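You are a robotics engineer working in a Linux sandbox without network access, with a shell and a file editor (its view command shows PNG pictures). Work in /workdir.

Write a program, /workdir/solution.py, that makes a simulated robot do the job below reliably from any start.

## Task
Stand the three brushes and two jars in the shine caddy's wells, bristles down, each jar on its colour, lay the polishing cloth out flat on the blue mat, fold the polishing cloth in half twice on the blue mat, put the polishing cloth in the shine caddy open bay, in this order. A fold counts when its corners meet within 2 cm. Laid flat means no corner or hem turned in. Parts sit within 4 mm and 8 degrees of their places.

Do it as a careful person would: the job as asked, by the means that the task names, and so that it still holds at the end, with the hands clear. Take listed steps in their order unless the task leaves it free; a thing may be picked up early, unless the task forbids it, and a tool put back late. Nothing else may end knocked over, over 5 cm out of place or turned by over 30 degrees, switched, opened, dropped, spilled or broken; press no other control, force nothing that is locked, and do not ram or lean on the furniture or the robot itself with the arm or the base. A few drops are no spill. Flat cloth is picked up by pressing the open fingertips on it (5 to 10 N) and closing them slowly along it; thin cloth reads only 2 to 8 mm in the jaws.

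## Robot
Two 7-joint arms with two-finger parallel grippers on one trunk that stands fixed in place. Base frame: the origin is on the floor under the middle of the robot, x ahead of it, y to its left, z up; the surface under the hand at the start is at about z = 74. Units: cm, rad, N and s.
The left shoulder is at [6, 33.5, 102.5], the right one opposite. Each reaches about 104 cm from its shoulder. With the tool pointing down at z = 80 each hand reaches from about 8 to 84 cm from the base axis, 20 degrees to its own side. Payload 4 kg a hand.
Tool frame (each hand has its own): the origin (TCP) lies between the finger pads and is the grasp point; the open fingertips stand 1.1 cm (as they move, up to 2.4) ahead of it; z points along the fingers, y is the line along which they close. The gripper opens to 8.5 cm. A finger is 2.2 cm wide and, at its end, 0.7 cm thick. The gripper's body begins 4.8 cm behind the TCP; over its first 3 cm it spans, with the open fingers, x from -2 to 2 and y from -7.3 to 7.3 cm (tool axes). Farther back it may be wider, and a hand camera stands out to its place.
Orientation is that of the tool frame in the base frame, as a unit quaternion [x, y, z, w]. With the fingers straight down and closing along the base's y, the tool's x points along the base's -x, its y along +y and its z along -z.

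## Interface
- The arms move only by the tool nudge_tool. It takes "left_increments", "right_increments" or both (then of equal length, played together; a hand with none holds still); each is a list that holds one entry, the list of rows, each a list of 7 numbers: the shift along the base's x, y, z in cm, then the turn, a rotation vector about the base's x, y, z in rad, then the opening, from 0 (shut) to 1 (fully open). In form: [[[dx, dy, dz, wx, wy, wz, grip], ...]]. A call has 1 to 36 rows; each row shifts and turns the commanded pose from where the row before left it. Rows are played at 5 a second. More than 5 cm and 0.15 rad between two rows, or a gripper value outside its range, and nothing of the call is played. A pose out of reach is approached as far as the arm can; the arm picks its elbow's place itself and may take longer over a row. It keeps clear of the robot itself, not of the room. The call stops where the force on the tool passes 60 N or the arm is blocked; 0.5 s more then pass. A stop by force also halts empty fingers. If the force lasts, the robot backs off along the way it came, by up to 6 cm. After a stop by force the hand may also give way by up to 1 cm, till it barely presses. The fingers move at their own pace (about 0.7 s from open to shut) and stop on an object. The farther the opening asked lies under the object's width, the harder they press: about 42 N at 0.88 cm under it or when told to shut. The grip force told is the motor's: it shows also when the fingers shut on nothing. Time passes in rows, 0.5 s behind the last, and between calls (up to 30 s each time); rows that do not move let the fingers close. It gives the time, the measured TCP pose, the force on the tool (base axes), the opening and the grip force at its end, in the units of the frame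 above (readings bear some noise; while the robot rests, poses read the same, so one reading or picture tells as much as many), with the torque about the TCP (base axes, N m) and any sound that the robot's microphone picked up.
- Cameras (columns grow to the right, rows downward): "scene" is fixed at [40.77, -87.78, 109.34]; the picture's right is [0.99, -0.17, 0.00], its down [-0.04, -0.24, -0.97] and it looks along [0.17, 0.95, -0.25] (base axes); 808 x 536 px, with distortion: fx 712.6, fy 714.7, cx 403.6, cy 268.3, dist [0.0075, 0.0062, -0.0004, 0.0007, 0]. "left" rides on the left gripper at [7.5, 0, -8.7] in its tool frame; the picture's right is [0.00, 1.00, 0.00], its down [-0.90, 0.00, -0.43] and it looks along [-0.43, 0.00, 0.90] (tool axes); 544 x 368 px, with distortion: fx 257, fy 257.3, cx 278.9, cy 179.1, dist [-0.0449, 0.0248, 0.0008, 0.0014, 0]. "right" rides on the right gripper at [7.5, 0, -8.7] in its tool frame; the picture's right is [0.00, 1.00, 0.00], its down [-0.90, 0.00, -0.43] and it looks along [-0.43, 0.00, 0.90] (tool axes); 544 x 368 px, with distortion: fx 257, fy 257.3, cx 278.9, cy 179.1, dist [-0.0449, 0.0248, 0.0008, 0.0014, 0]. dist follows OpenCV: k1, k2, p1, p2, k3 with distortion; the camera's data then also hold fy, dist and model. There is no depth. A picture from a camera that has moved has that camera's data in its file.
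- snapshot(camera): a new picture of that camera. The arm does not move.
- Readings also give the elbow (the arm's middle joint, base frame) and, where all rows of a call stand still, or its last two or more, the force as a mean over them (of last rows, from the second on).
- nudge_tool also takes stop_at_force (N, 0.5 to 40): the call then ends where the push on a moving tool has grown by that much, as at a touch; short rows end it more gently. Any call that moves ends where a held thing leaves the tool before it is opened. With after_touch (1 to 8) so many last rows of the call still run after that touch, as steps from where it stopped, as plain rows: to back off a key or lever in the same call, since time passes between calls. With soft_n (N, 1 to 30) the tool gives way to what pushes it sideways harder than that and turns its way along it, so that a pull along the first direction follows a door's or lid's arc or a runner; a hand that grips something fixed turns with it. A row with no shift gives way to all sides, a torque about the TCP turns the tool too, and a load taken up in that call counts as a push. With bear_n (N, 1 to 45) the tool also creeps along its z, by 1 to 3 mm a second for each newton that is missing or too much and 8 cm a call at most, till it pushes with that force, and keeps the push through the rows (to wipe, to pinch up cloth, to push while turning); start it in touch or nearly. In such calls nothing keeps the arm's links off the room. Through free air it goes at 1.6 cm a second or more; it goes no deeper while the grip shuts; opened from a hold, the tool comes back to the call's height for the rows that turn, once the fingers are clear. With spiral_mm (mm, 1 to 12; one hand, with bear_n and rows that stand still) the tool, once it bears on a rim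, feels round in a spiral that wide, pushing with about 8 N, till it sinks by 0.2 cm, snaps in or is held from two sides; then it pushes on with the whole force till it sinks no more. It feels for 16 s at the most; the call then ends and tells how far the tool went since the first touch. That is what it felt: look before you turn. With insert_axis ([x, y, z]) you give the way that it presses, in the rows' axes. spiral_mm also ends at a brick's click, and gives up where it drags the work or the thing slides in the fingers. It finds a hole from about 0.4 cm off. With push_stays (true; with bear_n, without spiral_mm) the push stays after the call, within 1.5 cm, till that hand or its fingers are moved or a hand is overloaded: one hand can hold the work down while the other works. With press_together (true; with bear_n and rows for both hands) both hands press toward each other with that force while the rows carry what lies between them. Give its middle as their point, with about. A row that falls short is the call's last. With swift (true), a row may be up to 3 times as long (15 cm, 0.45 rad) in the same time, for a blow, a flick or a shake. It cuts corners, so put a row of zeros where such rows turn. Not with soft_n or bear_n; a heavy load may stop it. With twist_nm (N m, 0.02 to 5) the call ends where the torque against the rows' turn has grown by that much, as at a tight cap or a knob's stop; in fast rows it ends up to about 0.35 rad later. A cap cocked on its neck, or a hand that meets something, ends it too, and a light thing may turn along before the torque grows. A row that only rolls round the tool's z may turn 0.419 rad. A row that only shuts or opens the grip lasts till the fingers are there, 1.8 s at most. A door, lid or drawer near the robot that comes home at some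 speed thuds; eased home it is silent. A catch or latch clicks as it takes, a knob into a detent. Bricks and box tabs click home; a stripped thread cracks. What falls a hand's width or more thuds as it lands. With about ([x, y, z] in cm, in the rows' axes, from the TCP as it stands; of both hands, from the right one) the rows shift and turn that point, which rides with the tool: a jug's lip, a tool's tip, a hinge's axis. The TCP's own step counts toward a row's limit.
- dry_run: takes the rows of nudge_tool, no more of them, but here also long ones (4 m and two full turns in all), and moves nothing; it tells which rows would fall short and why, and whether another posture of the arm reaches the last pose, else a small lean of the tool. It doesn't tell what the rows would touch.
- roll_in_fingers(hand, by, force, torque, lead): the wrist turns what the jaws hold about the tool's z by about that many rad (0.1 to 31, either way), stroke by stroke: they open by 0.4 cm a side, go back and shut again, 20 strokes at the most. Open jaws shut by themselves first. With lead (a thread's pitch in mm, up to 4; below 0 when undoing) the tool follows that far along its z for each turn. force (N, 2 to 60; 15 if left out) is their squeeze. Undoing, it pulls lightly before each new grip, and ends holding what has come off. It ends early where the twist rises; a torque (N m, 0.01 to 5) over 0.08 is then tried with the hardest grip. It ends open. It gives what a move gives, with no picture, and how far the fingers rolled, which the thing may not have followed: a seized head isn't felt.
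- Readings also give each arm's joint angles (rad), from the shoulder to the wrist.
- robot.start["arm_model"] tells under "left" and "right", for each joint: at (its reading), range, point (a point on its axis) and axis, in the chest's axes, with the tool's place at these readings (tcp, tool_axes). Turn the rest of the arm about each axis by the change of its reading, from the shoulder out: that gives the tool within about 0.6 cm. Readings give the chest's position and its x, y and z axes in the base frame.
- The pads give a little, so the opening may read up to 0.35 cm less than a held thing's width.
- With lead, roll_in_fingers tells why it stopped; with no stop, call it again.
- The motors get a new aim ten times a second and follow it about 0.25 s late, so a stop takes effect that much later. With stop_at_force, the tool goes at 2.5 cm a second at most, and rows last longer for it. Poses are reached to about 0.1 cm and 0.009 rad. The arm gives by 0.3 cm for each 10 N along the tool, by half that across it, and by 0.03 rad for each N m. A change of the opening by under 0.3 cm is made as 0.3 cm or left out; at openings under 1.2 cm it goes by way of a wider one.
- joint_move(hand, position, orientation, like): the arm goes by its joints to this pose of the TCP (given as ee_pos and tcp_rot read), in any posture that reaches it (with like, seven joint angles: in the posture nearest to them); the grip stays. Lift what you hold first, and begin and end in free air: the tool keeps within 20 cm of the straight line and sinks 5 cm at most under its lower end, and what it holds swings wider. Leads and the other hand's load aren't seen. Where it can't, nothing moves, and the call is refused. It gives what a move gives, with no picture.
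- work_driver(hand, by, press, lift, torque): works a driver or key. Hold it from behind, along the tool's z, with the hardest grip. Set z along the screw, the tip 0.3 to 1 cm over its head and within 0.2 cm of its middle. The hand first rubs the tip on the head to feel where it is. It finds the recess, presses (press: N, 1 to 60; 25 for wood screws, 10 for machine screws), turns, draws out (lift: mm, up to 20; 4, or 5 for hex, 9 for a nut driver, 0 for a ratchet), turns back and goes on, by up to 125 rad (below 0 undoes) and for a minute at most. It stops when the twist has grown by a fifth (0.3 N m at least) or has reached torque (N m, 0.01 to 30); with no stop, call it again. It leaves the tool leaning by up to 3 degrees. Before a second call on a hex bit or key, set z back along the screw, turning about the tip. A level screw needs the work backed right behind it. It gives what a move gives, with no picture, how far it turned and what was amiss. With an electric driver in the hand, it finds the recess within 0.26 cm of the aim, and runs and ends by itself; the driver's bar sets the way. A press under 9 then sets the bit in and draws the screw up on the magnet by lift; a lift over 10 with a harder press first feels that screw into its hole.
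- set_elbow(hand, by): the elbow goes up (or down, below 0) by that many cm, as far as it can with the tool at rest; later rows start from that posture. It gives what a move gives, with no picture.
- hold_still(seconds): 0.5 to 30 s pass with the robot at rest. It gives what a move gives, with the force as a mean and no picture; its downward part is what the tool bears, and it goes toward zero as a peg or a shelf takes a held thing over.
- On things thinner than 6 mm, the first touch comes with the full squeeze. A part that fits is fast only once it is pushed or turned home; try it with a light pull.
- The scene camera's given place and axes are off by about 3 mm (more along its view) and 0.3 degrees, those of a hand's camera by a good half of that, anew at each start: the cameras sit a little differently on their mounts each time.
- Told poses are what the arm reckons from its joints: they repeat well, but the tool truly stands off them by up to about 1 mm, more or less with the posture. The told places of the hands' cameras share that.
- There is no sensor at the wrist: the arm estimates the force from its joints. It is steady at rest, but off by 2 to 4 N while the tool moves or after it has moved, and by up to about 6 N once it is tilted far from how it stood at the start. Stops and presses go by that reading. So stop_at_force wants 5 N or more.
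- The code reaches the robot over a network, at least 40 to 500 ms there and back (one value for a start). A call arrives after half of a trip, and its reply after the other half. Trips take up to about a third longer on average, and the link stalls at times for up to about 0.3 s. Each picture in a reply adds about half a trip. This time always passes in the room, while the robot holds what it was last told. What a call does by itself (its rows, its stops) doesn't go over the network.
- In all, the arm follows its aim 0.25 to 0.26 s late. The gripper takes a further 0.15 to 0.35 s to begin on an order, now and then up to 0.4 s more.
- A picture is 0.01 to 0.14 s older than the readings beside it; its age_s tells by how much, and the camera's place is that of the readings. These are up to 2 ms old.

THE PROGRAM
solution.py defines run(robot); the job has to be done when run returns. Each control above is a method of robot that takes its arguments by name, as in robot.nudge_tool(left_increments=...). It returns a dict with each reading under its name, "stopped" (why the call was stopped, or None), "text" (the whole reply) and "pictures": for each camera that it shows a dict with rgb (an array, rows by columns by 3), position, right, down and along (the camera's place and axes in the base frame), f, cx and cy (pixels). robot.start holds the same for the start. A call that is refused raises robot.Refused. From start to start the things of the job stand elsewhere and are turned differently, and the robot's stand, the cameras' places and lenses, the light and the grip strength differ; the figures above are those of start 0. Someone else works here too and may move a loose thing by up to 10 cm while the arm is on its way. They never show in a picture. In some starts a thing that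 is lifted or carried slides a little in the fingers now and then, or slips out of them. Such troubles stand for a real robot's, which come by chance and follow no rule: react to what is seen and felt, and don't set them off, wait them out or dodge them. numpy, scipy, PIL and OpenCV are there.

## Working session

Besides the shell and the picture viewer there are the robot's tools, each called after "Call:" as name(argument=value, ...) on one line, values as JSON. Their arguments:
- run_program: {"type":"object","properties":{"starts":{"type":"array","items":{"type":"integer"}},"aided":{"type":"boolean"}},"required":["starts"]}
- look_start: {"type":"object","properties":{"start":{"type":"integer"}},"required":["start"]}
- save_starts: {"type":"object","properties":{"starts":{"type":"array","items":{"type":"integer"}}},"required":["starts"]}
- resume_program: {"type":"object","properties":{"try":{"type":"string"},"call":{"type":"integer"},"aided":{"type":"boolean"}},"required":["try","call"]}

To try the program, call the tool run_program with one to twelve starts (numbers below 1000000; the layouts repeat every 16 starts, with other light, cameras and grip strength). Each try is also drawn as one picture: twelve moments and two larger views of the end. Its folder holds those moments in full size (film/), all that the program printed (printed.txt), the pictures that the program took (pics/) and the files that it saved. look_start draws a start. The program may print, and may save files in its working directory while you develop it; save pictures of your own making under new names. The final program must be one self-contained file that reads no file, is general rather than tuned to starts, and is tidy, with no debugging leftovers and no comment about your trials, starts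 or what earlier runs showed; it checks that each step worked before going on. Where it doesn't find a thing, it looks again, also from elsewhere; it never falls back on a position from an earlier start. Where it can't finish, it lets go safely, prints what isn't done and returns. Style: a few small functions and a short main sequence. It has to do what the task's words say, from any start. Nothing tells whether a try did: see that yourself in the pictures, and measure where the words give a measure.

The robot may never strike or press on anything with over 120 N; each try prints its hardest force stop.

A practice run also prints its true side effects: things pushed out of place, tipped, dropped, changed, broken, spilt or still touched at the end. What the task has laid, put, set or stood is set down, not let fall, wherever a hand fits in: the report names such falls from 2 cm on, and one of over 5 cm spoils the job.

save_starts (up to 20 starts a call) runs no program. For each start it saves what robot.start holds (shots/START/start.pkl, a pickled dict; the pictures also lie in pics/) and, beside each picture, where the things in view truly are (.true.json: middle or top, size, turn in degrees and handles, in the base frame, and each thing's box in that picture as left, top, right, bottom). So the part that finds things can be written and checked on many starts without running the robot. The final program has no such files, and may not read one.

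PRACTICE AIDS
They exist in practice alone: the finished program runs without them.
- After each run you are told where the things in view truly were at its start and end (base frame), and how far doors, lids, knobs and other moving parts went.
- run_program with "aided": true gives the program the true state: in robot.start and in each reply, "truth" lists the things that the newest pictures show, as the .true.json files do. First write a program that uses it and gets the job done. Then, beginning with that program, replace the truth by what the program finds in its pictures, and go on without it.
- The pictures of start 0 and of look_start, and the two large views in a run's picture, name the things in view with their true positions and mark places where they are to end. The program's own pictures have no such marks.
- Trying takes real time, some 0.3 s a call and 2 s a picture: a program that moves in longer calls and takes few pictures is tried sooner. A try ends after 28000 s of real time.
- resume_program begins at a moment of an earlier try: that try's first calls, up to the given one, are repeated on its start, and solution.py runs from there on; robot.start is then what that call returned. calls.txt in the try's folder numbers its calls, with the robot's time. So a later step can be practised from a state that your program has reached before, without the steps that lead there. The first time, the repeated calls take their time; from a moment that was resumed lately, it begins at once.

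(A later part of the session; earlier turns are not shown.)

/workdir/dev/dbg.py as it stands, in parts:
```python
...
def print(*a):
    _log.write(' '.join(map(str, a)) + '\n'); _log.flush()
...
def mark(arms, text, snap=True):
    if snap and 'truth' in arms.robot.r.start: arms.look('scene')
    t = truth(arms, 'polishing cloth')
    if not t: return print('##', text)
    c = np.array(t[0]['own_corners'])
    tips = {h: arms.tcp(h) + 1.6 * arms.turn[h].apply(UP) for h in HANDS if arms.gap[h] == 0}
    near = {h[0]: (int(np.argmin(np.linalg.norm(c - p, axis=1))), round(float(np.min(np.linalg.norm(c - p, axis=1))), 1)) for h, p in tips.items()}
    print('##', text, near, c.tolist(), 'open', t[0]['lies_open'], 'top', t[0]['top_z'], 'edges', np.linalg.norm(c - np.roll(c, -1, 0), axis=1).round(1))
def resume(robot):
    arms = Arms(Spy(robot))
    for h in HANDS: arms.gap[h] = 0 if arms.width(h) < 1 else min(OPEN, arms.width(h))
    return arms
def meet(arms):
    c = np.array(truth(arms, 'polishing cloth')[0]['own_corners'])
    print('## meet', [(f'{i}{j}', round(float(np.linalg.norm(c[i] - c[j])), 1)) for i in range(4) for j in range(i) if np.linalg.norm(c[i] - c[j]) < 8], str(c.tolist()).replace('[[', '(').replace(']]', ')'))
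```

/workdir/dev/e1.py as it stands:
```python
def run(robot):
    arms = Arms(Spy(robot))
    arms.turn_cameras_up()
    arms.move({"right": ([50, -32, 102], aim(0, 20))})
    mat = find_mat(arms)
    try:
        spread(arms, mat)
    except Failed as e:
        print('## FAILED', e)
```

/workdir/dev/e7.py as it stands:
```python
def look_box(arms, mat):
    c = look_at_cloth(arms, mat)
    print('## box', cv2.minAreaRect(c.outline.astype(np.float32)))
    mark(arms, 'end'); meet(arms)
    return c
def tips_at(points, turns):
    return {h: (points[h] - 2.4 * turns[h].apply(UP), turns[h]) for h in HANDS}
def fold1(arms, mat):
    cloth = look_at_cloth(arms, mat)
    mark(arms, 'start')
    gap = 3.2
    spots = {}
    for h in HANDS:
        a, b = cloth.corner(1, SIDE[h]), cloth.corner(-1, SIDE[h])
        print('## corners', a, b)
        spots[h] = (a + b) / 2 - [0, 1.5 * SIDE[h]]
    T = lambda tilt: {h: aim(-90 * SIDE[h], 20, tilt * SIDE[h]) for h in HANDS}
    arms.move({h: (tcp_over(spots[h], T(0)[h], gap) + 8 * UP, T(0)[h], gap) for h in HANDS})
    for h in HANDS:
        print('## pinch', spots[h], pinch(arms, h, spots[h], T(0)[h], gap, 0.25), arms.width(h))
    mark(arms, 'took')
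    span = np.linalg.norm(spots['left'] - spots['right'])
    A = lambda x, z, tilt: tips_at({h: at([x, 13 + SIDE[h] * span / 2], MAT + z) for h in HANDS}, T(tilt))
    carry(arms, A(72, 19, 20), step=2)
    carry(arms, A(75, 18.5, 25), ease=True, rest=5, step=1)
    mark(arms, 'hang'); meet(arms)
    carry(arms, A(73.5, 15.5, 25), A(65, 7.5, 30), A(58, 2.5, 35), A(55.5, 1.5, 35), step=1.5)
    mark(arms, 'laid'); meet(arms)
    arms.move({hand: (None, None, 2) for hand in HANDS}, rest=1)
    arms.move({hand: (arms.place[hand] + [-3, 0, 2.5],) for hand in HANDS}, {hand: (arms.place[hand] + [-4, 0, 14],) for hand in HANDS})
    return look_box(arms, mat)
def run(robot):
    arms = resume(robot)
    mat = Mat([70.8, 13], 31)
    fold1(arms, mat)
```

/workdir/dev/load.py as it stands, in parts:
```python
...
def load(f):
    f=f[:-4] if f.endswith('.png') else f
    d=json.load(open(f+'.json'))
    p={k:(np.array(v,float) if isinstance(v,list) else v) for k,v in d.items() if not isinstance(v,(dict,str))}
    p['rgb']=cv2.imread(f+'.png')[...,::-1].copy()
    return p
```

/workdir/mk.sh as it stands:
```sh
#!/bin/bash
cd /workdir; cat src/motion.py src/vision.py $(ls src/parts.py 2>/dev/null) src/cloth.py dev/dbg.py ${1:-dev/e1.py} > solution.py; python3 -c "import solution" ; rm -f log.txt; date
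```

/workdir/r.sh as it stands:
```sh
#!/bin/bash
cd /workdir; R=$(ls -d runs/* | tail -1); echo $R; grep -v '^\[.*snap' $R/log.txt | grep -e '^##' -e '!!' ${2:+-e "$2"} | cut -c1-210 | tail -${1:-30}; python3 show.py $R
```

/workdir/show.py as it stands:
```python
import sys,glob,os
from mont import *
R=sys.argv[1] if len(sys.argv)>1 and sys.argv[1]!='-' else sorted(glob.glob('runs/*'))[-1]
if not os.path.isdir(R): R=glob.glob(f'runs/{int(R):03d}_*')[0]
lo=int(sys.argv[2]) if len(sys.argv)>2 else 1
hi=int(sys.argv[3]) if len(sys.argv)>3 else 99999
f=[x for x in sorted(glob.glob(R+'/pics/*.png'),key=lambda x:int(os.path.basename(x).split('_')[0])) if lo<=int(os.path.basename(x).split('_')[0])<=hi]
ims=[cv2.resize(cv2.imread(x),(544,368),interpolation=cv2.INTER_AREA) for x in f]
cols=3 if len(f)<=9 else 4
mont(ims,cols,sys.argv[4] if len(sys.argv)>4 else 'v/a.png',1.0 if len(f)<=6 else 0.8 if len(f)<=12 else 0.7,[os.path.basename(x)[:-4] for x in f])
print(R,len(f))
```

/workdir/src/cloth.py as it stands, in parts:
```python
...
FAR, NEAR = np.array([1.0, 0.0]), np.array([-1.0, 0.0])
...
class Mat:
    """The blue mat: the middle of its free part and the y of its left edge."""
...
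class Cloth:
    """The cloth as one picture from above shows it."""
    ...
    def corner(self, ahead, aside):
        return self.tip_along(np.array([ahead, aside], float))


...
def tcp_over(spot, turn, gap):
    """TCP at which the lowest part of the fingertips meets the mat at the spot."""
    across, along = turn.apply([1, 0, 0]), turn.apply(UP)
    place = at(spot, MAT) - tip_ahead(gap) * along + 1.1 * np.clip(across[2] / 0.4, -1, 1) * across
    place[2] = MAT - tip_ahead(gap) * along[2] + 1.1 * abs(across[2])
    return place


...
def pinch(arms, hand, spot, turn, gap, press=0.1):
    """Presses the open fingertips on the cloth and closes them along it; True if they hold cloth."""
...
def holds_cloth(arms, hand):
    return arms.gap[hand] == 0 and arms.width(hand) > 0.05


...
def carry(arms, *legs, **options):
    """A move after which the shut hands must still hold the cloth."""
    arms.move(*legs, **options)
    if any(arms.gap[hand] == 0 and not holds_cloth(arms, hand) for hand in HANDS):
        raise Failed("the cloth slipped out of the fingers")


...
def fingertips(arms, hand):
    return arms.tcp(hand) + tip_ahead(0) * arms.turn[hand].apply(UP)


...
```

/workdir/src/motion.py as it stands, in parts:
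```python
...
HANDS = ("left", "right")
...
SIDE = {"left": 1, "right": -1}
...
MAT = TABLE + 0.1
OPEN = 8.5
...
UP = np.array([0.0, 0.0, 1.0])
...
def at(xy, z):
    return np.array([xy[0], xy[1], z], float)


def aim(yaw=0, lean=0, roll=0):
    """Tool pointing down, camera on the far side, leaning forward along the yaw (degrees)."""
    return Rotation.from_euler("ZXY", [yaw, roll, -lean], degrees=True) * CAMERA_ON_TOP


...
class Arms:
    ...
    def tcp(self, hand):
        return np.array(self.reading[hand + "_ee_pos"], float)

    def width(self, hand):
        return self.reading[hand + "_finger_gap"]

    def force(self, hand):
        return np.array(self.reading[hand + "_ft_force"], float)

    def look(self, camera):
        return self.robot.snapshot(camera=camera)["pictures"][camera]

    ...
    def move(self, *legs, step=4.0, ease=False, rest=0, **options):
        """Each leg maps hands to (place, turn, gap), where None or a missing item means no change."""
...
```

View /workdir/v/a.png

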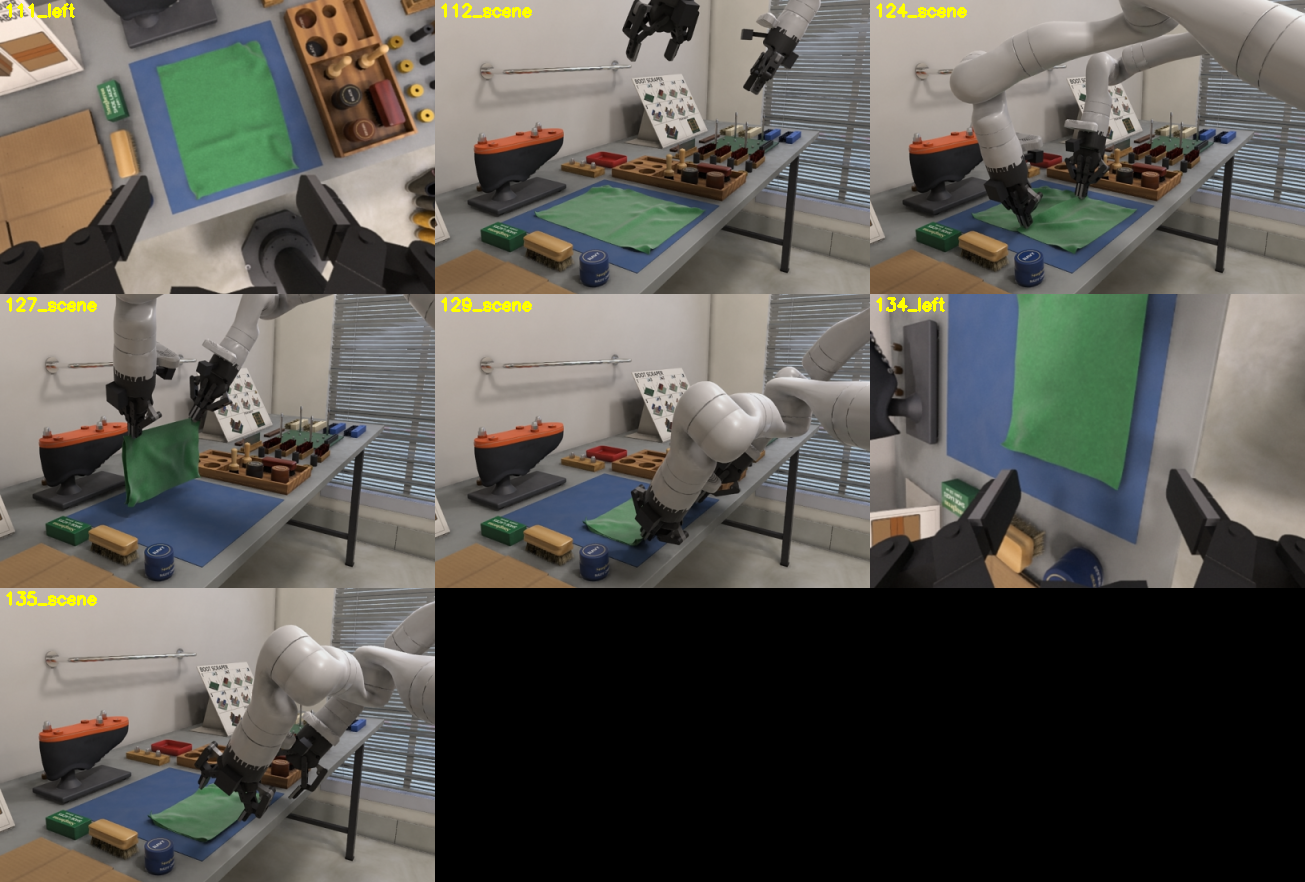

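```bash
cd /workdir; python3 - <<'E'
s=open('dev/e7.py').read()
s=s[:s.index('def run(')]
s+='''
def fold2(arms, mat, cloth):
    gap = 3.6
    ends = {'left': 1, 'right': -1}
    spots = {}
    for h in HANDS:
        a, b = cloth.corner(ends[h], 1), cloth.corner(ends[h], -1)
        print('## corners', a, b)
        spots[h] = (a + b) / 2 - [{'left': 2.2, 'right': -1.5}[h], 0]
    T = lambda tilt: {'left': aim(0, 8, -tilt), 'right': aim(0, 45, -tilt)}
    arms.move({h: (tcp_over(spots[h], T(0)[h], gap) + 8 * UP, T(0)[h], gap) for h in HANDS})
    for h in HANDS:
        print('## pinch', spots[h], pinch(arms, h, spots[h], T(0)[h], gap, 0.25), arms.width(h))
    mark(arms, 'took')
    held = {h: fingertips(arms, h) for h in HANDS}
    A = lambda y, z, tilt: tips_at({h: at([held[h][0], y], MAT + z + held[h][2] - MAT - 0.6) for h in HANDS}, T(tilt))
    carry(arms, A(12, 14.5, 10), step=2)
    carry(arms, A(2, 14.5, 15), ease=True, rest=5, step=1.5)
    mark(arms, 'hang'); meet(arms)
    carry(arms, A(3.5, 11.5, 20), A(10, 5.5, 25), A(15, 2.3, 28), A(17.5, 1.5, 28), step=1.5)
    mark(arms, 'laid'); meet(arms)
    arms.move({hand: (None, None, 2) for hand in HANDS}, rest=1)
    arms.move({hand: (arms.place[hand] + [0, 1.5, 3],) for hand in HANDS}, {hand: (arms.place[hand] + [0, 2, 14],) for hand in HANDS})
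    return look_box(arms, mat)
def run(robot):
    arms = resume(robot)
    mat = Mat([70.8, 13], 31)
    arms.move({hand: (arms.place[hand] + [0, 0, 3],) for hand in HANDS}, {hand: (arms.place[hand] + [4, 6 * SIDE[hand], 14], aim(-45 * SIDE[hand], 20)) for hand in HANDS})
    fold2(arms, mat, look_box(arms, mat))
'''
open('dev/e8.py','w').write(s)
E
./mk.sh dev/e8.py; sed -n 100,105p runs/019*/calls.txt
```

```text
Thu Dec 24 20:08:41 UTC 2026
100 199.0 s snapshot
101 204.6 s nudge_tool
102 204.8 s snapshot
103 207.4 s nudge_tool
104 208.4 s nudge_tool
105 210.2 s nudge_tool
```

Call:
resume_program(try="019_start4", call=103, aided=true)

```text
start 4: the program ran to its end; ended at 266 s after 26 calls; force stops 0; side effects: none; picture: runs/020_start4/film.png
truly, at the start (base frame, cm): black cream jar middle [65.2, -13.6, 76.9], turned 0.0 degrees; brown cream jar middle [57.4, -13.6, 76.9], turned 0.0 degrees; dauber brush middle [71.8, -13.3, 78.7], turned -90.0 degrees; dauber brush middle [71.8, -21.3, 78.7], turned -90.0 degrees; shine brush middle [61.2, -21.3, 76.8], turned 0.0 degrees; polishing cloth middle [77.2, 4.6, 76.1], its own corners [[70.2, 12.6, 77.3], [68.8, 5.5, 74.2], [83.0, 1.4, 74.2], [86.7, 10.8, 76.1]], 25% lying open; blue mat top [70.8, 13.0, 74.1], turned -90.0 degrees; shine caddy open bay top [64.3, -17.3, 74.8], turned 0.0 degrees; thumb nut middle [55.8, -31.2, 74.7], turned -90.0 degrees; spacer middle [55.8, -36.8, 75.7], turned -90.0 degrees; thumb nut middle [62.0, -31.2, 74.7], turned -90.0 degrees; spacer middle [62.0, -36.8, 75.7], turned -90.0 degrees; thumb nut middle [68.2, -31.2, 74.7], turned -90.0 degrees; spacer middle [68.2, -36.8, 75.7], turned -90.0 degrees; sole brush middle [56.3, -46.5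, 76.0], turned -88.0 degrees; sole brush middle [62.5, -46.5, 76.0], turned -91.0 degrees
truly, at the end (base frame, cm): black cream jar middle [65.2, -13.6, 76.9], turned 0.0 degrees; brown cream jar middle [57.5, -13.7, 76.9], turned 0.0 degrees; dauber brush middle [71.8, -13.3, 78.7], turned -90.0 degrees; dauber brush middle [71.8, -21.3, 78.7], turned -90.0 degrees; shine brush middle [61.2, -21.3, 76.8], turned 0.0 degrees; polishing cloth middle [59.9, 10.7, 75.3], its own corners [[61.1, 4.2, 74.2], [70.2, 7.0, 74.6], [70.4, 6.2, 74.2], [60.4, 12.4, 74.2]], 29% lying open; blue mat top [70.8, 13.0, 74.1], turned -90.0 degrees; shine caddy open bay top [64.3, -17.3, 74.8], turned 0.0 degrees; thumb nut middle [55.8, -31.2, 74.7], turned -90.0 degrees; thumb nut middle [62.0, -31.2, 74.7], turned -90.0 degrees; spacer middle [55.8, -36.8, 75.7], turned -90.0 degrees; spacer middle [62.0, -36.8, 75.7], turned -90.0 degrees; thumb nut middle [68.2, -31.2, 74.7], turned -90.0 degrees; shine caddy middle [71.0, -17.3, 75.4], turned 0.0 degrees; spacer middle [68.2, -36.8, 75.7], turned -90.0 degrees; thumb nut middle [74.4, -31.2, 74.7], turned -90.0 degrees
truly, parts that move: brown carton right wall turns from 90 (shut) to 0 (open) degrees: 2 at the start, 2 to 2 on the way, 2 at the end; brown carton right top flap turns from 90 (shut) to 0 (open) degrees: -0 at the start, -0 to -0 on the way, -0 at the end; brown carton right bottom flap turns from 90 (shut) to 0 (open) degrees: -0 at the start, -0 to -0 on the way, -0 at the end; brown carton back bottom flap turns from 90 (shut) to 0 (open) degrees: 0 at the start, 0 to 0 on the way, 0 at the end; brown carton back wall turns from 90 (shut) to 0 (open) degrees: 178 at the start, 178 to 178 on the way,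 178 at the end
```

```bash
cd /workdir; ./r.sh 36 .
```

```text
runs/020_start4
[1] t=210.7/5 l p=[58.13, 30.51, 91.44] a=[-45, 19, 0] f=[4.1, 1.5, -0.2] gap=2.0 gf=0.1 r p=[58.27, -4.48, 91.41] a=[45, 19, 0] f=[-2.0, 2.5, -0.1] gap=2.0 gf=0.1
[2] t=212.6/7 r p=[49.99, -17.5, 101.72] a=[30, 30, 0] f=[-2.4, 2.4, -0.7] gap=8.48 gf=0.1
[3] t=215.4/9 l p=[58.41, 17.52, 109.88] a=[-18, 29, 0] f=[2.0, 0.8, 1.1] gap=8.53 gf=0.0
## box ((62.45000076293945, 12.899999618530273), (26.399999618530273, 16.70000457763672), 90.0)
## end {} [[70.2, 0.5, 74.6], [70.3, 1.1, 74.7], [69.6, 24.6, 76.6], [70.2, 25.1, 75.7]] open 0.48 top 76.6 edges [ 0.6 23.6  1.2 24.6]
## meet [('10', 0.6), ('32', 1.2)] (70.2, 0.5, 74.6], [70.3, 1.1, 74.7], [69.6, 24.6, 76.6], [70.2, 25.1, 75.7)
## corners [70.4 25.3] [70.3  0.5]
## corners [54.3 25.9] [54.3 -0.2]
[6] t=222.1/14 l p=[68.21, 13.48, 84.11] a=[0, 8, 0] f=[2.3, 1.4, -0.5] gap=3.64 gf=0.0 r p=[55.02, 12.29, 84.17] a=[-1, 44, 0] f=[-2.0, 1.2, -1.4] gap=3.59 gf=0.0
[7] t=224.1/16 l p=[68.22, 13.42, 77.1] a=[0, 8, 0] f=[1.1, 0.8, 0.7] gap=3.64 gf=0.0
[8] t=225.8/19 STOP l p=[68.23, 13.41, 76.75] a=[0, 8, 0] f=[1.3, 2.0, 2.2] gap=3.64 gf=0.0
   touch 0.35
[9] t=232.0/34 l p=[68.27, 13.33, 76.85] a=[0, 8, 0] f=[1.1, 3.0, 5.4] gap=0.65 gf=3.3
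[10] t=233.7/38 l p=[68.17, 13.37, 77.09] a=[0, 8, 0] f=[2.6, 1.5, 0.0] gap=0.23 gf=26.7
## pinch [68.15 12.9 ] True 0.23
[11] t=234.9/40 r p=[55.05, 12.35, 77.09] a=[0, 44, 0] f=[-2.9, -0.3, -1.4] gap=3.59 gf=0.1
[12] t=236.5/44 STOP r p=[55.06, 12.36, 76.76] a=[0, 44, 0] f=[-2.2, -1.0, 0.0] gap=3.59 gf=0.2
   touch 0.35
[13] t=242.7/57 r p=[55.11, 12.31, 76.82] a=[0, 45, 1] f=[-0.6, 1.5, 4.2] gap=0.39 gf=3.6
[14] t=243.7/59 r p=[55.04, 12.25, 76.98] a=[0, 45, 0] f=[-0.3, 1.2, -0.8] gap=0.36 gf=2.6
## pinch [55.8  12.85] True 0.36
## took {'l': (2, 10.6), 'r': (1, 17.5)} [[69.9, 0.4, 74.5], [70.6, 2.4, 74.5], [69.3, 23.9, 76.1], [69.1, 25.2, 76.1]] open 0.47 top 76.1 edges [ 2.1 21.6  1.3 24.9]
[16] t=246.3/67 l p=[68.06, 12.42, 91.0] a=[0, 8, -9] f=[1.8, 1.5, -0.8] gap=0.23 gf=27.0 r p=[54.99, 12.19, 90.8] a=[0, 45, -10] f=[-1.7, 0.0, -2.4] gap=0.16 gf=26.8
[17] t=250.3/75 l p=[68.09, 2.62, 90.85] a=[0, 8, -15] f=[2.7, 2.1, -0.5] gap=0.23 gf=26.9 r p=[54.98, 2.41, 90.77] a=[0, 45, -15] f=[-2.5, 1.4, -0.6] gap=0.16 gf=26.9
## hang {'l': (1, 11.5), 'r': (0, 16.5)} [[61.6, 4.3, 74.3], [69.7, 1.8, 77.9], [70.2, 3.5, 77.4], [60.0, 11.5, 75.5]] open 0.15 top 89.8 edges [ 9.2  1.8 13.1  7.5]
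## meet [('21', 1.8), ('30', 7.5)] (61.6, 4.3, 74.3], [69.7, 1.8, 77.9], [70.2, 3.5, 77.4], [60.0, 11.5, 75.5)
[19] t=255.1/89 l p=[68.1, 18.63, 77.67] a=[0, 8, -27] f=[1.8, 0.5, 0.7] gap=0.23 gf=26.8 r p=[54.99, 18.19, 77.64] a=[0, 45, -28] f=[-1.8, -0.5, -0.2] gap=0.16 gf=26.8
## laid {'l': (3, 9.9), 'r': (3, 7.2)} [[61.1, 4.2, 74.2], [70.1, 7.0, 74.6], [70.4, 6.2, 74.2], [60.4, 12.4, 74.2]] open 0.28 top 79.5 edges [ 9.4  0.9 11.8  8.2]
## meet [('21', 0.9)] (61.1, 4.2, 74.2], [70.1, 7.0, 74.6], [70.4, 6.2, 74.2], [60.4, 12.4, 74.2)
[21] t=257.2/95 l p=[68.11, 18.6, 77.71] a=[0, 8, -27] f=[1.8, 0.5, 0.7] gap=2.03 gf=0.0 r p=[54.96, 18.24, 77.65] a=[0, 45, -28] f=[-2.0, 0.1, -1.0] gap=1.95 gf=0.1
[22] t=258.8/97 l p=[68.06, 20.64, 91.76] a=[0, 8, -27] f=[2.6, 1.7, -0.3] gap=2.03 gf=0.1 r p=[54.96, 20.22, 91.71] a=[0, 45, -28] f=[-2.3, 0.8, -1.0] gap=1.95 gf=0.2
[23] t=262.7/99 r p=[49.99, -17.04, 101.94] a=[30, 30, 0] f=[-1.7, 1.2, -1.7] gap=8.53 gf=0.0
[24] t=264.9/101 l p=[58.34, 16.97, 110.08] a=[-17, 30, 1] f=[1.7, 1.3, 0.1] gap=8.53 gf=0.0
## box ((60.925132751464844, 10.867371559143066), (19.8022518157959, 16.17224884033203), 0.9710811376571655)
## end {} [[61.1, 4.2, 74.2], [70.2, 7.0, 74.6], [70.4, 6.2, 74.2], [60.4, 12.4, 74.2]] open 0.29 top 79.1 edges [ 9.5  0.9 11.8  8.2]
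## meet [('21', 0.9)] (61.1, 4.2, 74.2], [70.2, 7.0, 74.6], [70.4, 6.2, 74.2], [60.4, 12.4, 74.2)
runs/020_start4 7
```

View /workdir/v/a.png

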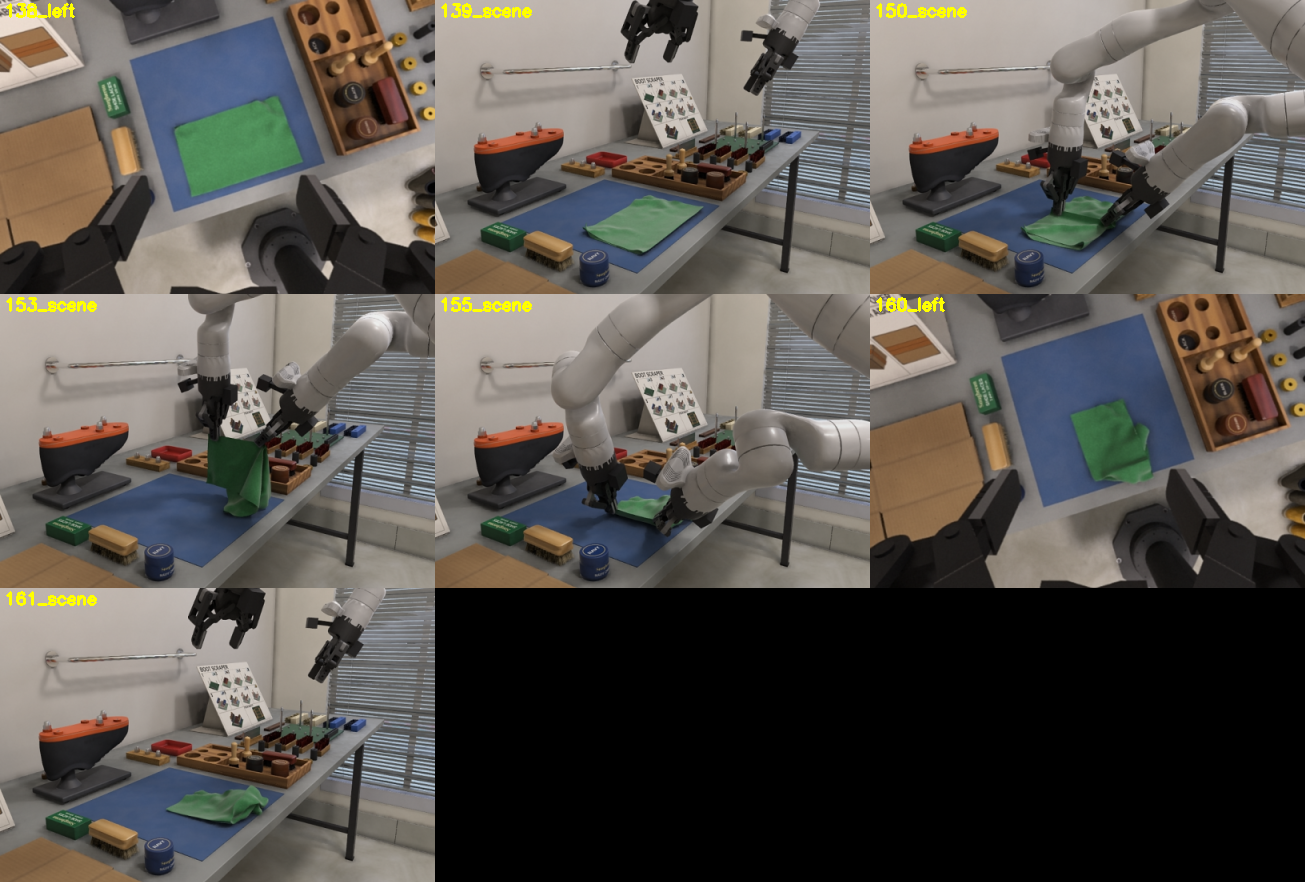

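```bash
cd /workdir; cat > dev/e9.py <<'E'
def edge_pinch(arms, hand, edge, inward, turn, gap, k, press=0.2):
    place = tcp_over(edge + (gap / 2 - 0.4) * inward, turn, gap)
    arms.move({hand: (place + 4 * UP, turn, gap)}, {hand: (place + 1.0 * UP,)})
    arms.move({hand: (place - 0.8 * UP,)}, step=0.3, stop_at_force=5)
    print("##   touch", round(arms.tcp(hand)[2] - place[2], 2))
    p = arms.place[hand] - press * UP
    legs = [{hand: (p,)}] + [{hand: (p + at(inward, 0) * k * (gap - g) / 2, None, g)} for g in np.arange(gap - 0.5, 1.3, -0.5)]
    arms.move(*legs, {hand: (p + at(inward, 0) * k * gap / 2, None, 0)}, rest=1)
    print('##  closed', arms.width(hand), arms.force(hand), arms.reading['time_s'])
    arms.move({hand: (arms.place[hand] + 0.6 * UP,)})
    return holds_cloth(arms, hand)
def run(robot):
    arms = resume(robot)
    mat = Mat([70.8, 13], 31)
    arms.move({'right': ([62, -10, 92], aim(30, 38), OPEN), 'left': ([68, 22, 92], aim(-90, 0), OPEN)})
    for y, tilt, k in ((20, 3, 1), (13, 3, 0), (6, 7, 1)):
        cloth = Cloth(arms.look('right'), mat)
        o = cloth.outline[np.abs(cloth.outline[:, 1] - y) < 1]
        edge = np.array([o[:, 0].max(), y])
        ok = edge_pinch(arms, 'left', edge, NEAR, aim(-90, 0 if y > 10 else 8, -tilt), 3.4, k)
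        p = arms.place['left']
        arms.move({'left': (p + [-2.5, 0, 4],)}, step=1.5)
        print('## trial', edge, tilt, k, ok, arms.width('left'))
        arms.look('right'); mark(arms, 'lifted')
        arms.move({'left': (p + [1.5, 0, 0],)}, step=1.5)
        arms.move({'left': (None, None, 3)}, rest=1)
        arms.move({'left': (p + [0, 0, 5],)}, {'left': ([68, 22, 92],)})
    arms.look('right')
E
./mk.sh dev/e9.py; sed -n 103,105p runs/020*/calls.txt
```

```text
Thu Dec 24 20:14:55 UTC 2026
103 207.4 s nudge_tool
104 210.7 s nudge_tool
105 212.6 s nudge_tool
```

Call:
resume_program(try="020_start4", call=104, aided=true)

```text
start 4: the program ran to its end; ended at 263 s after 35 calls; force stops 0; side effects: none; picture: runs/021_start4/film.png
truly, at the start (base frame, cm): black cream jar middle [65.2, -13.6, 76.9], turned 0.0 degrees; brown cream jar middle [57.4, -13.6, 76.9], turned 0.0 degrees; dauber brush middle [71.8, -13.3, 78.7], turned -90.0 degrees; dauber brush middle [71.8, -21.3, 78.7], turned -90.0 degrees; shine brush middle [61.2, -21.3, 76.8], turned 0.0 degrees; polishing cloth middle [77.2, 4.6, 76.1], its own corners [[70.2, 12.6, 77.3], [68.8, 5.5, 74.2], [83.0, 1.4, 74.2], [86.7, 10.8, 76.1]], 25% lying open; blue mat top [70.8, 13.0, 74.1], turned -90.0 degrees; shine caddy open bay top [64.3, -17.3, 74.8], turned 0.0 degrees; thumb nut middle [55.8, -31.2, 74.7], turned -90.0 degrees; spacer middle [55.8, -36.8, 75.7], turned -90.0 degrees; thumb nut middle [62.0, -31.2, 74.7], turned -90.0 degrees; spacer middle [62.0, -36.8, 75.7], turned -90.0 degrees; thumb nut middle [68.2, -31.2, 74.7], turned -90.0 degrees; spacer middle [68.2, -36.8, 75.7], turned -90.0 degrees; sole brush middle [56.3, -46.5,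 76.0], turned -88.0 degrees; sole brush middle [62.5, -46.5, 76.0], turned -91.0 degrees
truly, at the end (base frame, cm): black cream jar middle [65.2, -13.6, 76.9], turned 0.0 degrees; brown cream jar middle [57.5, -13.7, 76.9], turned 0.0 degrees; dauber brush middle [71.8, -13.3, 78.7], turned -90.0 degrees; dauber brush middle [71.8, -21.3, 78.7], turned -90.0 degrees; shine brush middle [61.2, -21.3, 76.8], turned 0.0 degrees; polishing cloth middle [65.0, 13.6, 74.6], its own corners [[70.5, 1.1, 74.2], [73.0, 4.4, 74.2], [73.7, 25.1, 75.7], [71.6, 24.3, 74.7]], 51% lying open; blue mat top [70.8, 13.0, 74.1], turned -90.0 degrees; shine caddy open bay top [64.3, -17.3, 74.8], turned 0.0 degrees; suede brush middle [68.3, 36.3, 76.0], turned -2.0 degrees; shine caddy middle [71.0, -17.3, 75.4], turned 0.0 degrees; navy cream jar middle [57.3, 36.3, 76.1], turned -90.0 degrees; lace box middle [81.0, 36.3, 75.3], turned 2.0 degrees; thumb nut middle [62.0, -31.2, 74.7], turned -90.0 degrees; thumb nut middle [55.8, -31.2, 74.7], turned -90.0 degrees; thumb nut middle [68.2, -31.2, 74.7], turned -90.0 degrees; shiny stud middle [95.4, 14.8, 90.8], turned -90.0 degrees
truly, parts that move: brown carton back bottom flap turns from 90 (shut) to 0 (open) degrees: 0 at the start, 0 to 0 on the way, 0 at the end; brown carton back wall turns from 90 (shut) to 0 (open) degrees: 178 at the start, 178 to 178 on the way, 178 at the end; brown carton back top flap turns from 90 (shut) to 0 (open) degrees: 0 at the start, 0 to 0 on the way, 0 at the end
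```

```bash
cd /workdir; ./r.sh 36
```

```text
runs/021_start4
##   touch 0.3
##  closed 0.29 [3.  1.1 4. ] 219.8
## trial [70.8 20. ] 3 1 True 0.23
## lifted {'l': (3, 3.8)} [[70.7, 2.3, 74.2], [70.5, 2.9, 74.5], [65.2, 24.1, 80.9], [67.2, 23.3, 79.2]] open 0.42 top 80.9 edges [ 0.7 22.8  2.7 21.9]
##   touch 0.26
##  closed 0.23 [-0.9  2.   5.7] 236.1
## trial [71.5 13. ] 3 0 True 0.23
## lifted {'l': (1, 9.9)} [[70.6, 1.3, 74.4], [70.8, 5.1, 74.2], [72.3, 23.9, 76.4], [71.6, 23.9, 75.2]] open 0.45 top 79.8 edges [ 3.8 19.   1.4 22.6]
##   touch 0.41
##  closed 0.57 [3.2 1.8 2.4] 252.7
## trial [72.6  6. ] 7 1 True 0.52
## lifted {'l': (1, 1.8)} [[70.5, 1.1, 74.3], [68.1, 4.6, 78.5], [74.0, 23.9, 75.5], [71.6, 23.9, 75.2]] open 0.47 top 80.4 edges [ 6.  20.4  2.4 22.8]
runs/021_start4 10
```

View /workdir/v/a.png

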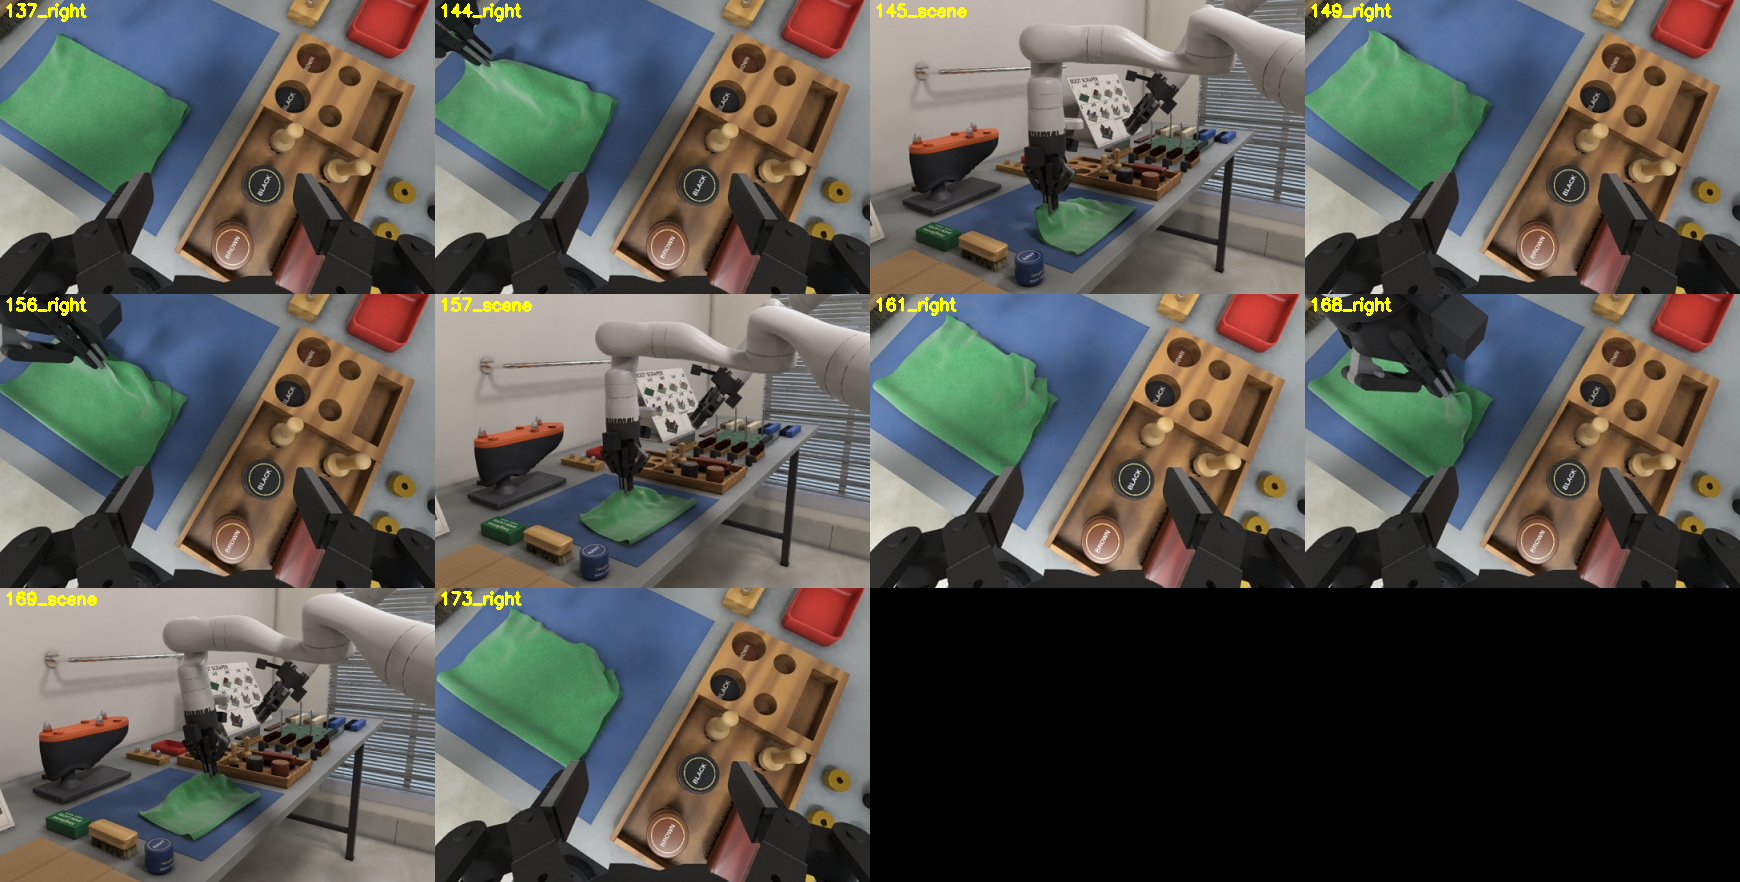

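```bash
cd /workdir; python3 - <<'E'
e7=open('dev/e7.py').read(); e9=open('dev/e9.py').read()
s=e7[:e7.index('def fold1(')]+e9[:e9.index('def run(')]
open('dev/lib.py','w').write(s)
s+='''
def fold2(arms, mat, cloth):
    mids = {e: (cloth.corner(e, 1) + cloth.corner(e, -1)) / 2 for e in (1, -1)}
    o = cloth.outline[np.abs(cloth.outline[:, 1] - mids[1][1]) < 1]
    edge = np.array([o[:, 0].max(), mids[1][1]])
    print('## mids', mids, edge)
    print('## far', edge_pinch(arms, 'left', edge, NEAR, aim(-90, 0, -3), 3.2, 1), arms.width('left'))
    spot = mids[-1] + [1.3, 0]
    arms.move({'right': (tcp_over(spot, aim(0, 45), 3.2) + [-4, 0, 6], aim(0, 45), 3.2)})
    print('## near', pinch(arms, 'right', spot, aim(0, 45), 3.2, 0.25), arms.width('right'))
    mark(arms, 'took')
    T = lambda tilt: {'left': aim(-90, 1.6 * tilt, 0), 'right': aim(0, 45, -tilt)}
    held = {h: fingertips(arms, h) for h in HANDS}
    A = lambda y, z, tilt: tips_at({h: at([held[h][0], y], MAT + z + held[h][2] - MAT - 0.6) for h in HANDS}, T(tilt))
    carry(arms, A(12, 14.5, 0), step=2)
    carry(arms, A(2, 14.5, 5), ease=True, rest=5, step=1.5)
    mark(arms, 'hang'); meet(arms)
    carry(arms, A(3.5, 11.5, 10), A(10, 5.5, 22), A(15, 2.3, 30), A(17.5, 1.5, 30), step=1.5)
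    mark(arms, 'laid'); meet(arms)
    arms.move({hand: (None, None, 2) for hand in HANDS}, rest=1)
    arms.move({hand: (arms.place[hand] + [0, 1.5, 3],) for hand in HANDS}, {hand: (arms.place[hand] + [0, 2, 14],) for hand in HANDS})
    return look_box(arms, mat)
def run(robot):
    arms = resume(robot)
    mat = Mat([70.8, 13], 31)
    fold2(arms, mat, look_box(arms, mat))
'''
open('dev/e10.py','w').write(s)
E
./mk.sh dev/e10.py
```

```text
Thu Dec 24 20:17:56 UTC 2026
```

Call:
resume_program(try="020_start4", call=104, aided=true)

```text
start 4: the program crashed; ended at 249 s after 16 calls; force stops 0; side effects: polishing cloth is still touched; picture: runs/022_start4/film.png
truly, at the start (base frame, cm): black cream jar middle [65.2, -13.6, 76.9], turned 0.0 degrees; brown cream jar middle [57.4, -13.6, 76.9], turned 0.0 degrees; dauber brush middle [71.8, -13.3, 78.7], turned -90.0 degrees; dauber brush middle [71.8, -21.3, 78.7], turned -90.0 degrees; shine brush middle [61.2, -21.3, 76.8], turned 0.0 degrees; polishing cloth middle [77.2, 4.6, 76.1], its own corners [[70.2, 12.6, 77.3], [68.8, 5.5, 74.2], [83.0, 1.4, 74.2], [86.7, 10.8, 76.1]], 25% lying open; blue mat top [70.8, 13.0, 74.1], turned -90.0 degrees; shine caddy open bay top [64.3, -17.3, 74.8], turned 0.0 degrees; thumb nut middle [55.8, -31.2, 74.7], turned -90.0 degrees; spacer middle [55.8, -36.8, 75.7], turned -90.0 degrees; thumb nut middle [62.0, -31.2, 74.7], turned -90.0 degrees; spacer middle [62.0, -36.8, 75.7], turned -90.0 degrees; thumb nut middle [68.2, -31.2, 74.7], turned -90.0 degrees; spacer middle [68.2, -36.8, 75.7], turned -90.0 degrees; sole brush middle [56.3, -46.5, 76.0], turned -88.0 degrees; sole brush middle [62.5, -46.5, 76.0], turned -91.0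 degrees
truly, at the end (base frame, cm): black cream jar middle [65.2, -13.6, 76.9], turned 0.0 degrees; brown cream jar middle [57.5, -13.7, 76.9], turned 0.0 degrees; dauber brush middle [71.8, -13.3, 78.7], turned -90.0 degrees; dauber brush middle [71.8, -21.3, 78.7], turned -90.0 degrees; shine brush middle [61.2, -21.3, 76.8], turned 0.0 degrees; polishing cloth middle [62.7, 13.0, 74.7], its own corners [[70.3, 0.7, 74.3], [70.4, 2.2, 74.4], [70.4, 24.3, 76.3], [70.7, 24.5, 75.3]], 48% lying open; blue mat top [70.8, 13.0, 74.1], turned -90.0 degrees; shine caddy open bay top [64.3, -17.3, 74.8], turned 0.0 degrees; suede brush middle [68.3, 36.3, 76.0], turned -2.0 degrees; navy cream jar middle [57.3, 36.3, 76.1], turned -90.0 degrees; lace box middle [81.0, 36.3, 75.3], turned 2.0 degrees; shiny stud middle [95.4, 14.8, 90.8], turned -90.0 degrees; shine caddy middle [71.0, -17.3, 75.4], turned 0.0 degrees; football boot middle [98.3, 16.0, 82.0], turned -90.0 degrees; shiny stud middle [95.3, -7.0, 76.7], turned -90.0 degrees; shiny stud middle [100.9, 8.8, 90.8], turned -90.0 degrees
truly, parts that move: brown carton back bottom flap turns from 90 (shut) to 0 (open) degrees: 0 at the start, 0 to 0 on the way, 0 at the end; brown carton back wall turns from 90 (shut) to 0 (open) degrees: 178 at the start, 178 to 178 on the way, 178 at the end; brown carton back top flap turns from 90 (shut) to 0 (open) degrees: 0 at the start, 0 to 0 on the way, 0 at the end
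Traceback (most recent call last):
  File "solution.py", line 615, in run
    fold2(arms, mat, look_box(arms, mat))
    ~~~~~^^^^^^^^^^^^^^^^^^^^^^^^^^^^^^^^
  File "solution.py", line 604, in fold2
    carry(arms, A(12, 14.5, 0), step=2)
    ~~~~~^^^^^^^^^^^^^^^^^^^^^^^^^^^^^^
  File "solution.py", line 374, in carry
    raise Failed("the cloth slipped out of the fingers")
<run_path>.Failed: the cloth slipped out of the fingers
```

```bash
cd /workdir; ./r.sh 36
```

```text
runs/022_start4
## box ((62.45000076293945, 12.899999618530273), (26.399999618530273, 16.70000457763672), 90.0)
## end {} [[70.2, 0.5, 74.6], [70.3, 1.1, 74.7], [69.6, 24.6, 76.6], [70.2, 25.1, 75.7]] open 0.48 top 76.6 edges [ 0.6 23.6  1.2 24.6]
## meet [('10', 0.6), ('32', 1.2)] (70.2, 0.5, 74.6], [70.3, 1.1, 74.7], [69.6, 24.6, 76.6], [70.2, 25.1, 75.7)
## mids {1: array([70.35, 12.9 ]), -1: array([54.3 , 12.85])} [70.7 12.9]
##   touch 0.28
##  closed 0.29 [1.5 0.6 5.1] 224.5
## far True 0.29
   !! ['right hand out of reach, approached as far as the arm can: row 6 (row 6: the arm would meet the other arm; short by 4.0 ']
   !! ['right hand out of reach, approached as far as the arm can: row 1 (row 1: the arm would meet the other arm; short by 3.9 ']
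## near False 0.0
## took {'l': (1, 11.4), 'r': (0, 24.9)} [[70.3, 0.7, 74.3], [70.4, 1.8, 74.5], [70.3, 24.2, 76.3], [70.7, 24.5, 75.3]] open 0.48 top 76.3 edges [ 1.1 22.5  1.1 23.8]
   !! ["right hand out of reach, approached as far as the arm can: row 1 (row 1: the arm would meet the robot's body; short by 1"]
runs/022_start4 3
```

View /workdir/v/a.png

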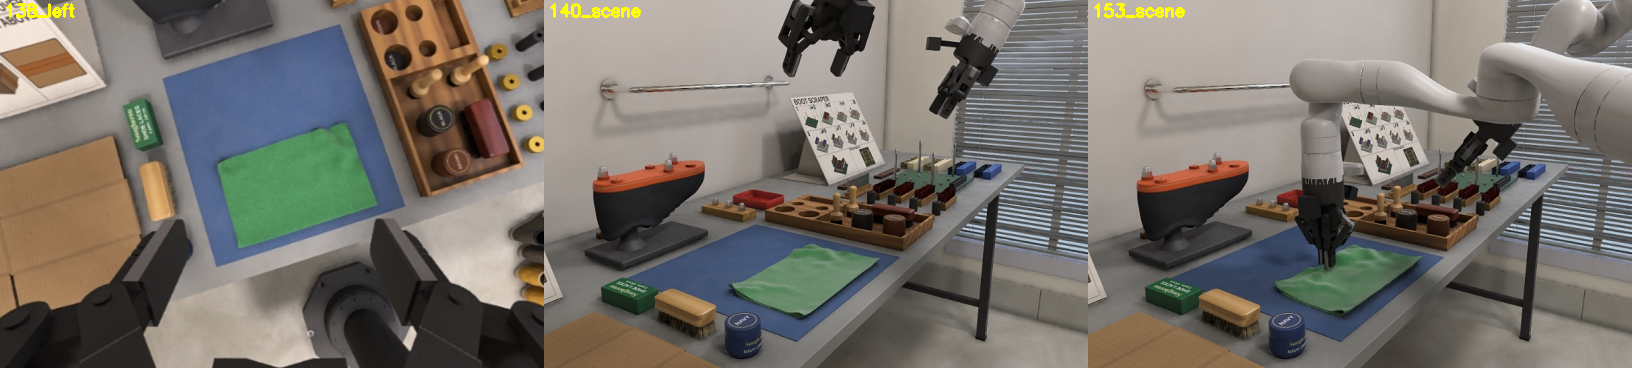

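```bash
cd /workdir; python3 - <<'E'
import pickle,numpy as np,glob
s=pickle.load(open(sorted(glob.glob('shots/*/start.pkl'))[0],'rb'))
np.set_printoptions(precision=2,suppress=True)
for h in ('left','right'):
    m=s['arm_model'][h]
    print(h,{k:v for k,v in m.items() if k!='joints'} if 'joints' in m else '')
    for j in (m['joints'] if 'joints' in m else m.items()): print('  ',j)
    print(s[h+'_elbow'])
E
sed -i "s/ gf={L\[h+'_finger_force'\]}\"/ e={np.round(L[h+'_elbow']).astype(int).tolist()} q={np.round(L[h+'_joint angles'],1).tolist()}\"/" dev/dbg.py; grep -n elbow dev/dbg.py | cut -c1-100
```

```text
left 
   ('at', [-0.05341, 0.50388, -0.60266, 1.41354, 0.28676, 1.31249, 2.57733])
   ('range', [[-3.05433, 3.05433], [-2.19911, 2.19911], [-3.05433, 3.05433], [0.03491, 2.53073], [-3.05433, 3.05433], [-2.04204, 2.04204], [-3.05433, 3.05433]])
   ('point', [[6.0, 33.0, -12.84], [5.97, 33.54, 0.0], [16.08, 34.72, 18.42], [25.94, 34.72, 37.02], [42.68, 23.4, 31.86], [51.32, 17.91, 29.15], [51.3, 17.9, 12.41]])
   ('axis', [[0.0, 0.0, -1.0], [-0.0534, 0.9986, 0.0], [0.4822, 0.0258, 0.8757], [0.4516, 0.8492, -0.2737], [0.8169, -0.5169, -0.2558], [0.5347, 0.8451, -0.0003], [-0.0005, 0.0, -1.0]])
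   ('slides', [False, False, False, False, False, False, False])
   ('tcp', [51.3, 17.9, -1.8])
   ('tool_axes', [[-1.0, -0.0002, 0.0005], [-0.0002, 1.0, 0.0], [-0.0005, 0.0, -1.0]])
[25.9, 34.7, 139.51]
right 
   ('at', [-0.52342, 0.59446, -1.05924, 1.43204, 0.51889, 1.41337, 2.60298])
   ('range', [[-3.05433, 3.05433], [-2.19911, 2.19911], [-3.05433, 3.05433], [0.03491, 2.53073], [-3.05433, 3.05433], [-2.04204, 2.04204], [-3.05433, 3.05433]])
   ('point', [[6.0, -33.0, -12.84], [5.73, -33.47, 0.0], [15.62, -39.91, 17.43], [25.58, -45.3, 35.17], [42.98, -34.2, 32.21], [51.94, -28.79, 30.55], [51.95, -28.8, 13.8]])
   ('axis', [[0.0, 0.0, 1.0], [0.4999, 0.8661, 0.0], [-0.4851, 0.2799, -0.8285], [-0.381, 0.785, 0.4884], [-0.8466, -0.5085, 0.1569], [-0.5151, 0.8571, -0.0017], [-0.0008, 0.0015, 1.0]])
   ('slides', [False, False, False, False, False, False, False])
   ('tcp', [51.96, -28.82, -0.4])
   ('tool_axes', [[-1.0, -0.0025, -0.0008], [-0.0025, 1.0, -0.0015], [0.0008, -0.0015, -1.0]])
[25.59, -45.32, 137.59]
20:                print(f"[{s.n}] t={L['time_s']}/{time.time()-s.t0:.0f}{' STOP' if L['stopped'] el
```

```bash
cd /workdir; python3 - <<'E'
s=open('dev/e10.py').read()
s=s[:s.index('def run(')]
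s=s.replace("    spot = mids[-1] + [1.3, 0]\n","""    spot = mids[-1] + [1.3, 0]
    for h in HANDS:
        print('## elbow', h, arms.reading[h + '_elbow'], arms.reading[h + '_joint angles'])
""").replace("    print('## far'","""    arms.move({'left': (at(edge, MAT + 10), aim(-90, 0, -3), 3.2)})
    for h in HANDS:
        print('## elbow', h, arms.reading[h + '_elbow'], arms.reading[h + '_joint angles'])
        r = arms.robot.set_elbow(hand=h, by=30)
        print('## elbow', h, r[h + '_elbow'], r[h + '_joint angles'], r['text'][:200].replace('\\n', ' | '))
    print('## far'""")
s+='''def run(robot):
    arms = resume(robot)
    mat = Mat([70.8, 13], 31)
    fold2(arms, mat, look_box(arms, mat))
'''
open('dev/e11.py','w').write(s)
E
./mk.sh dev/e11.py
```

```text
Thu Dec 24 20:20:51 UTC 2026
```

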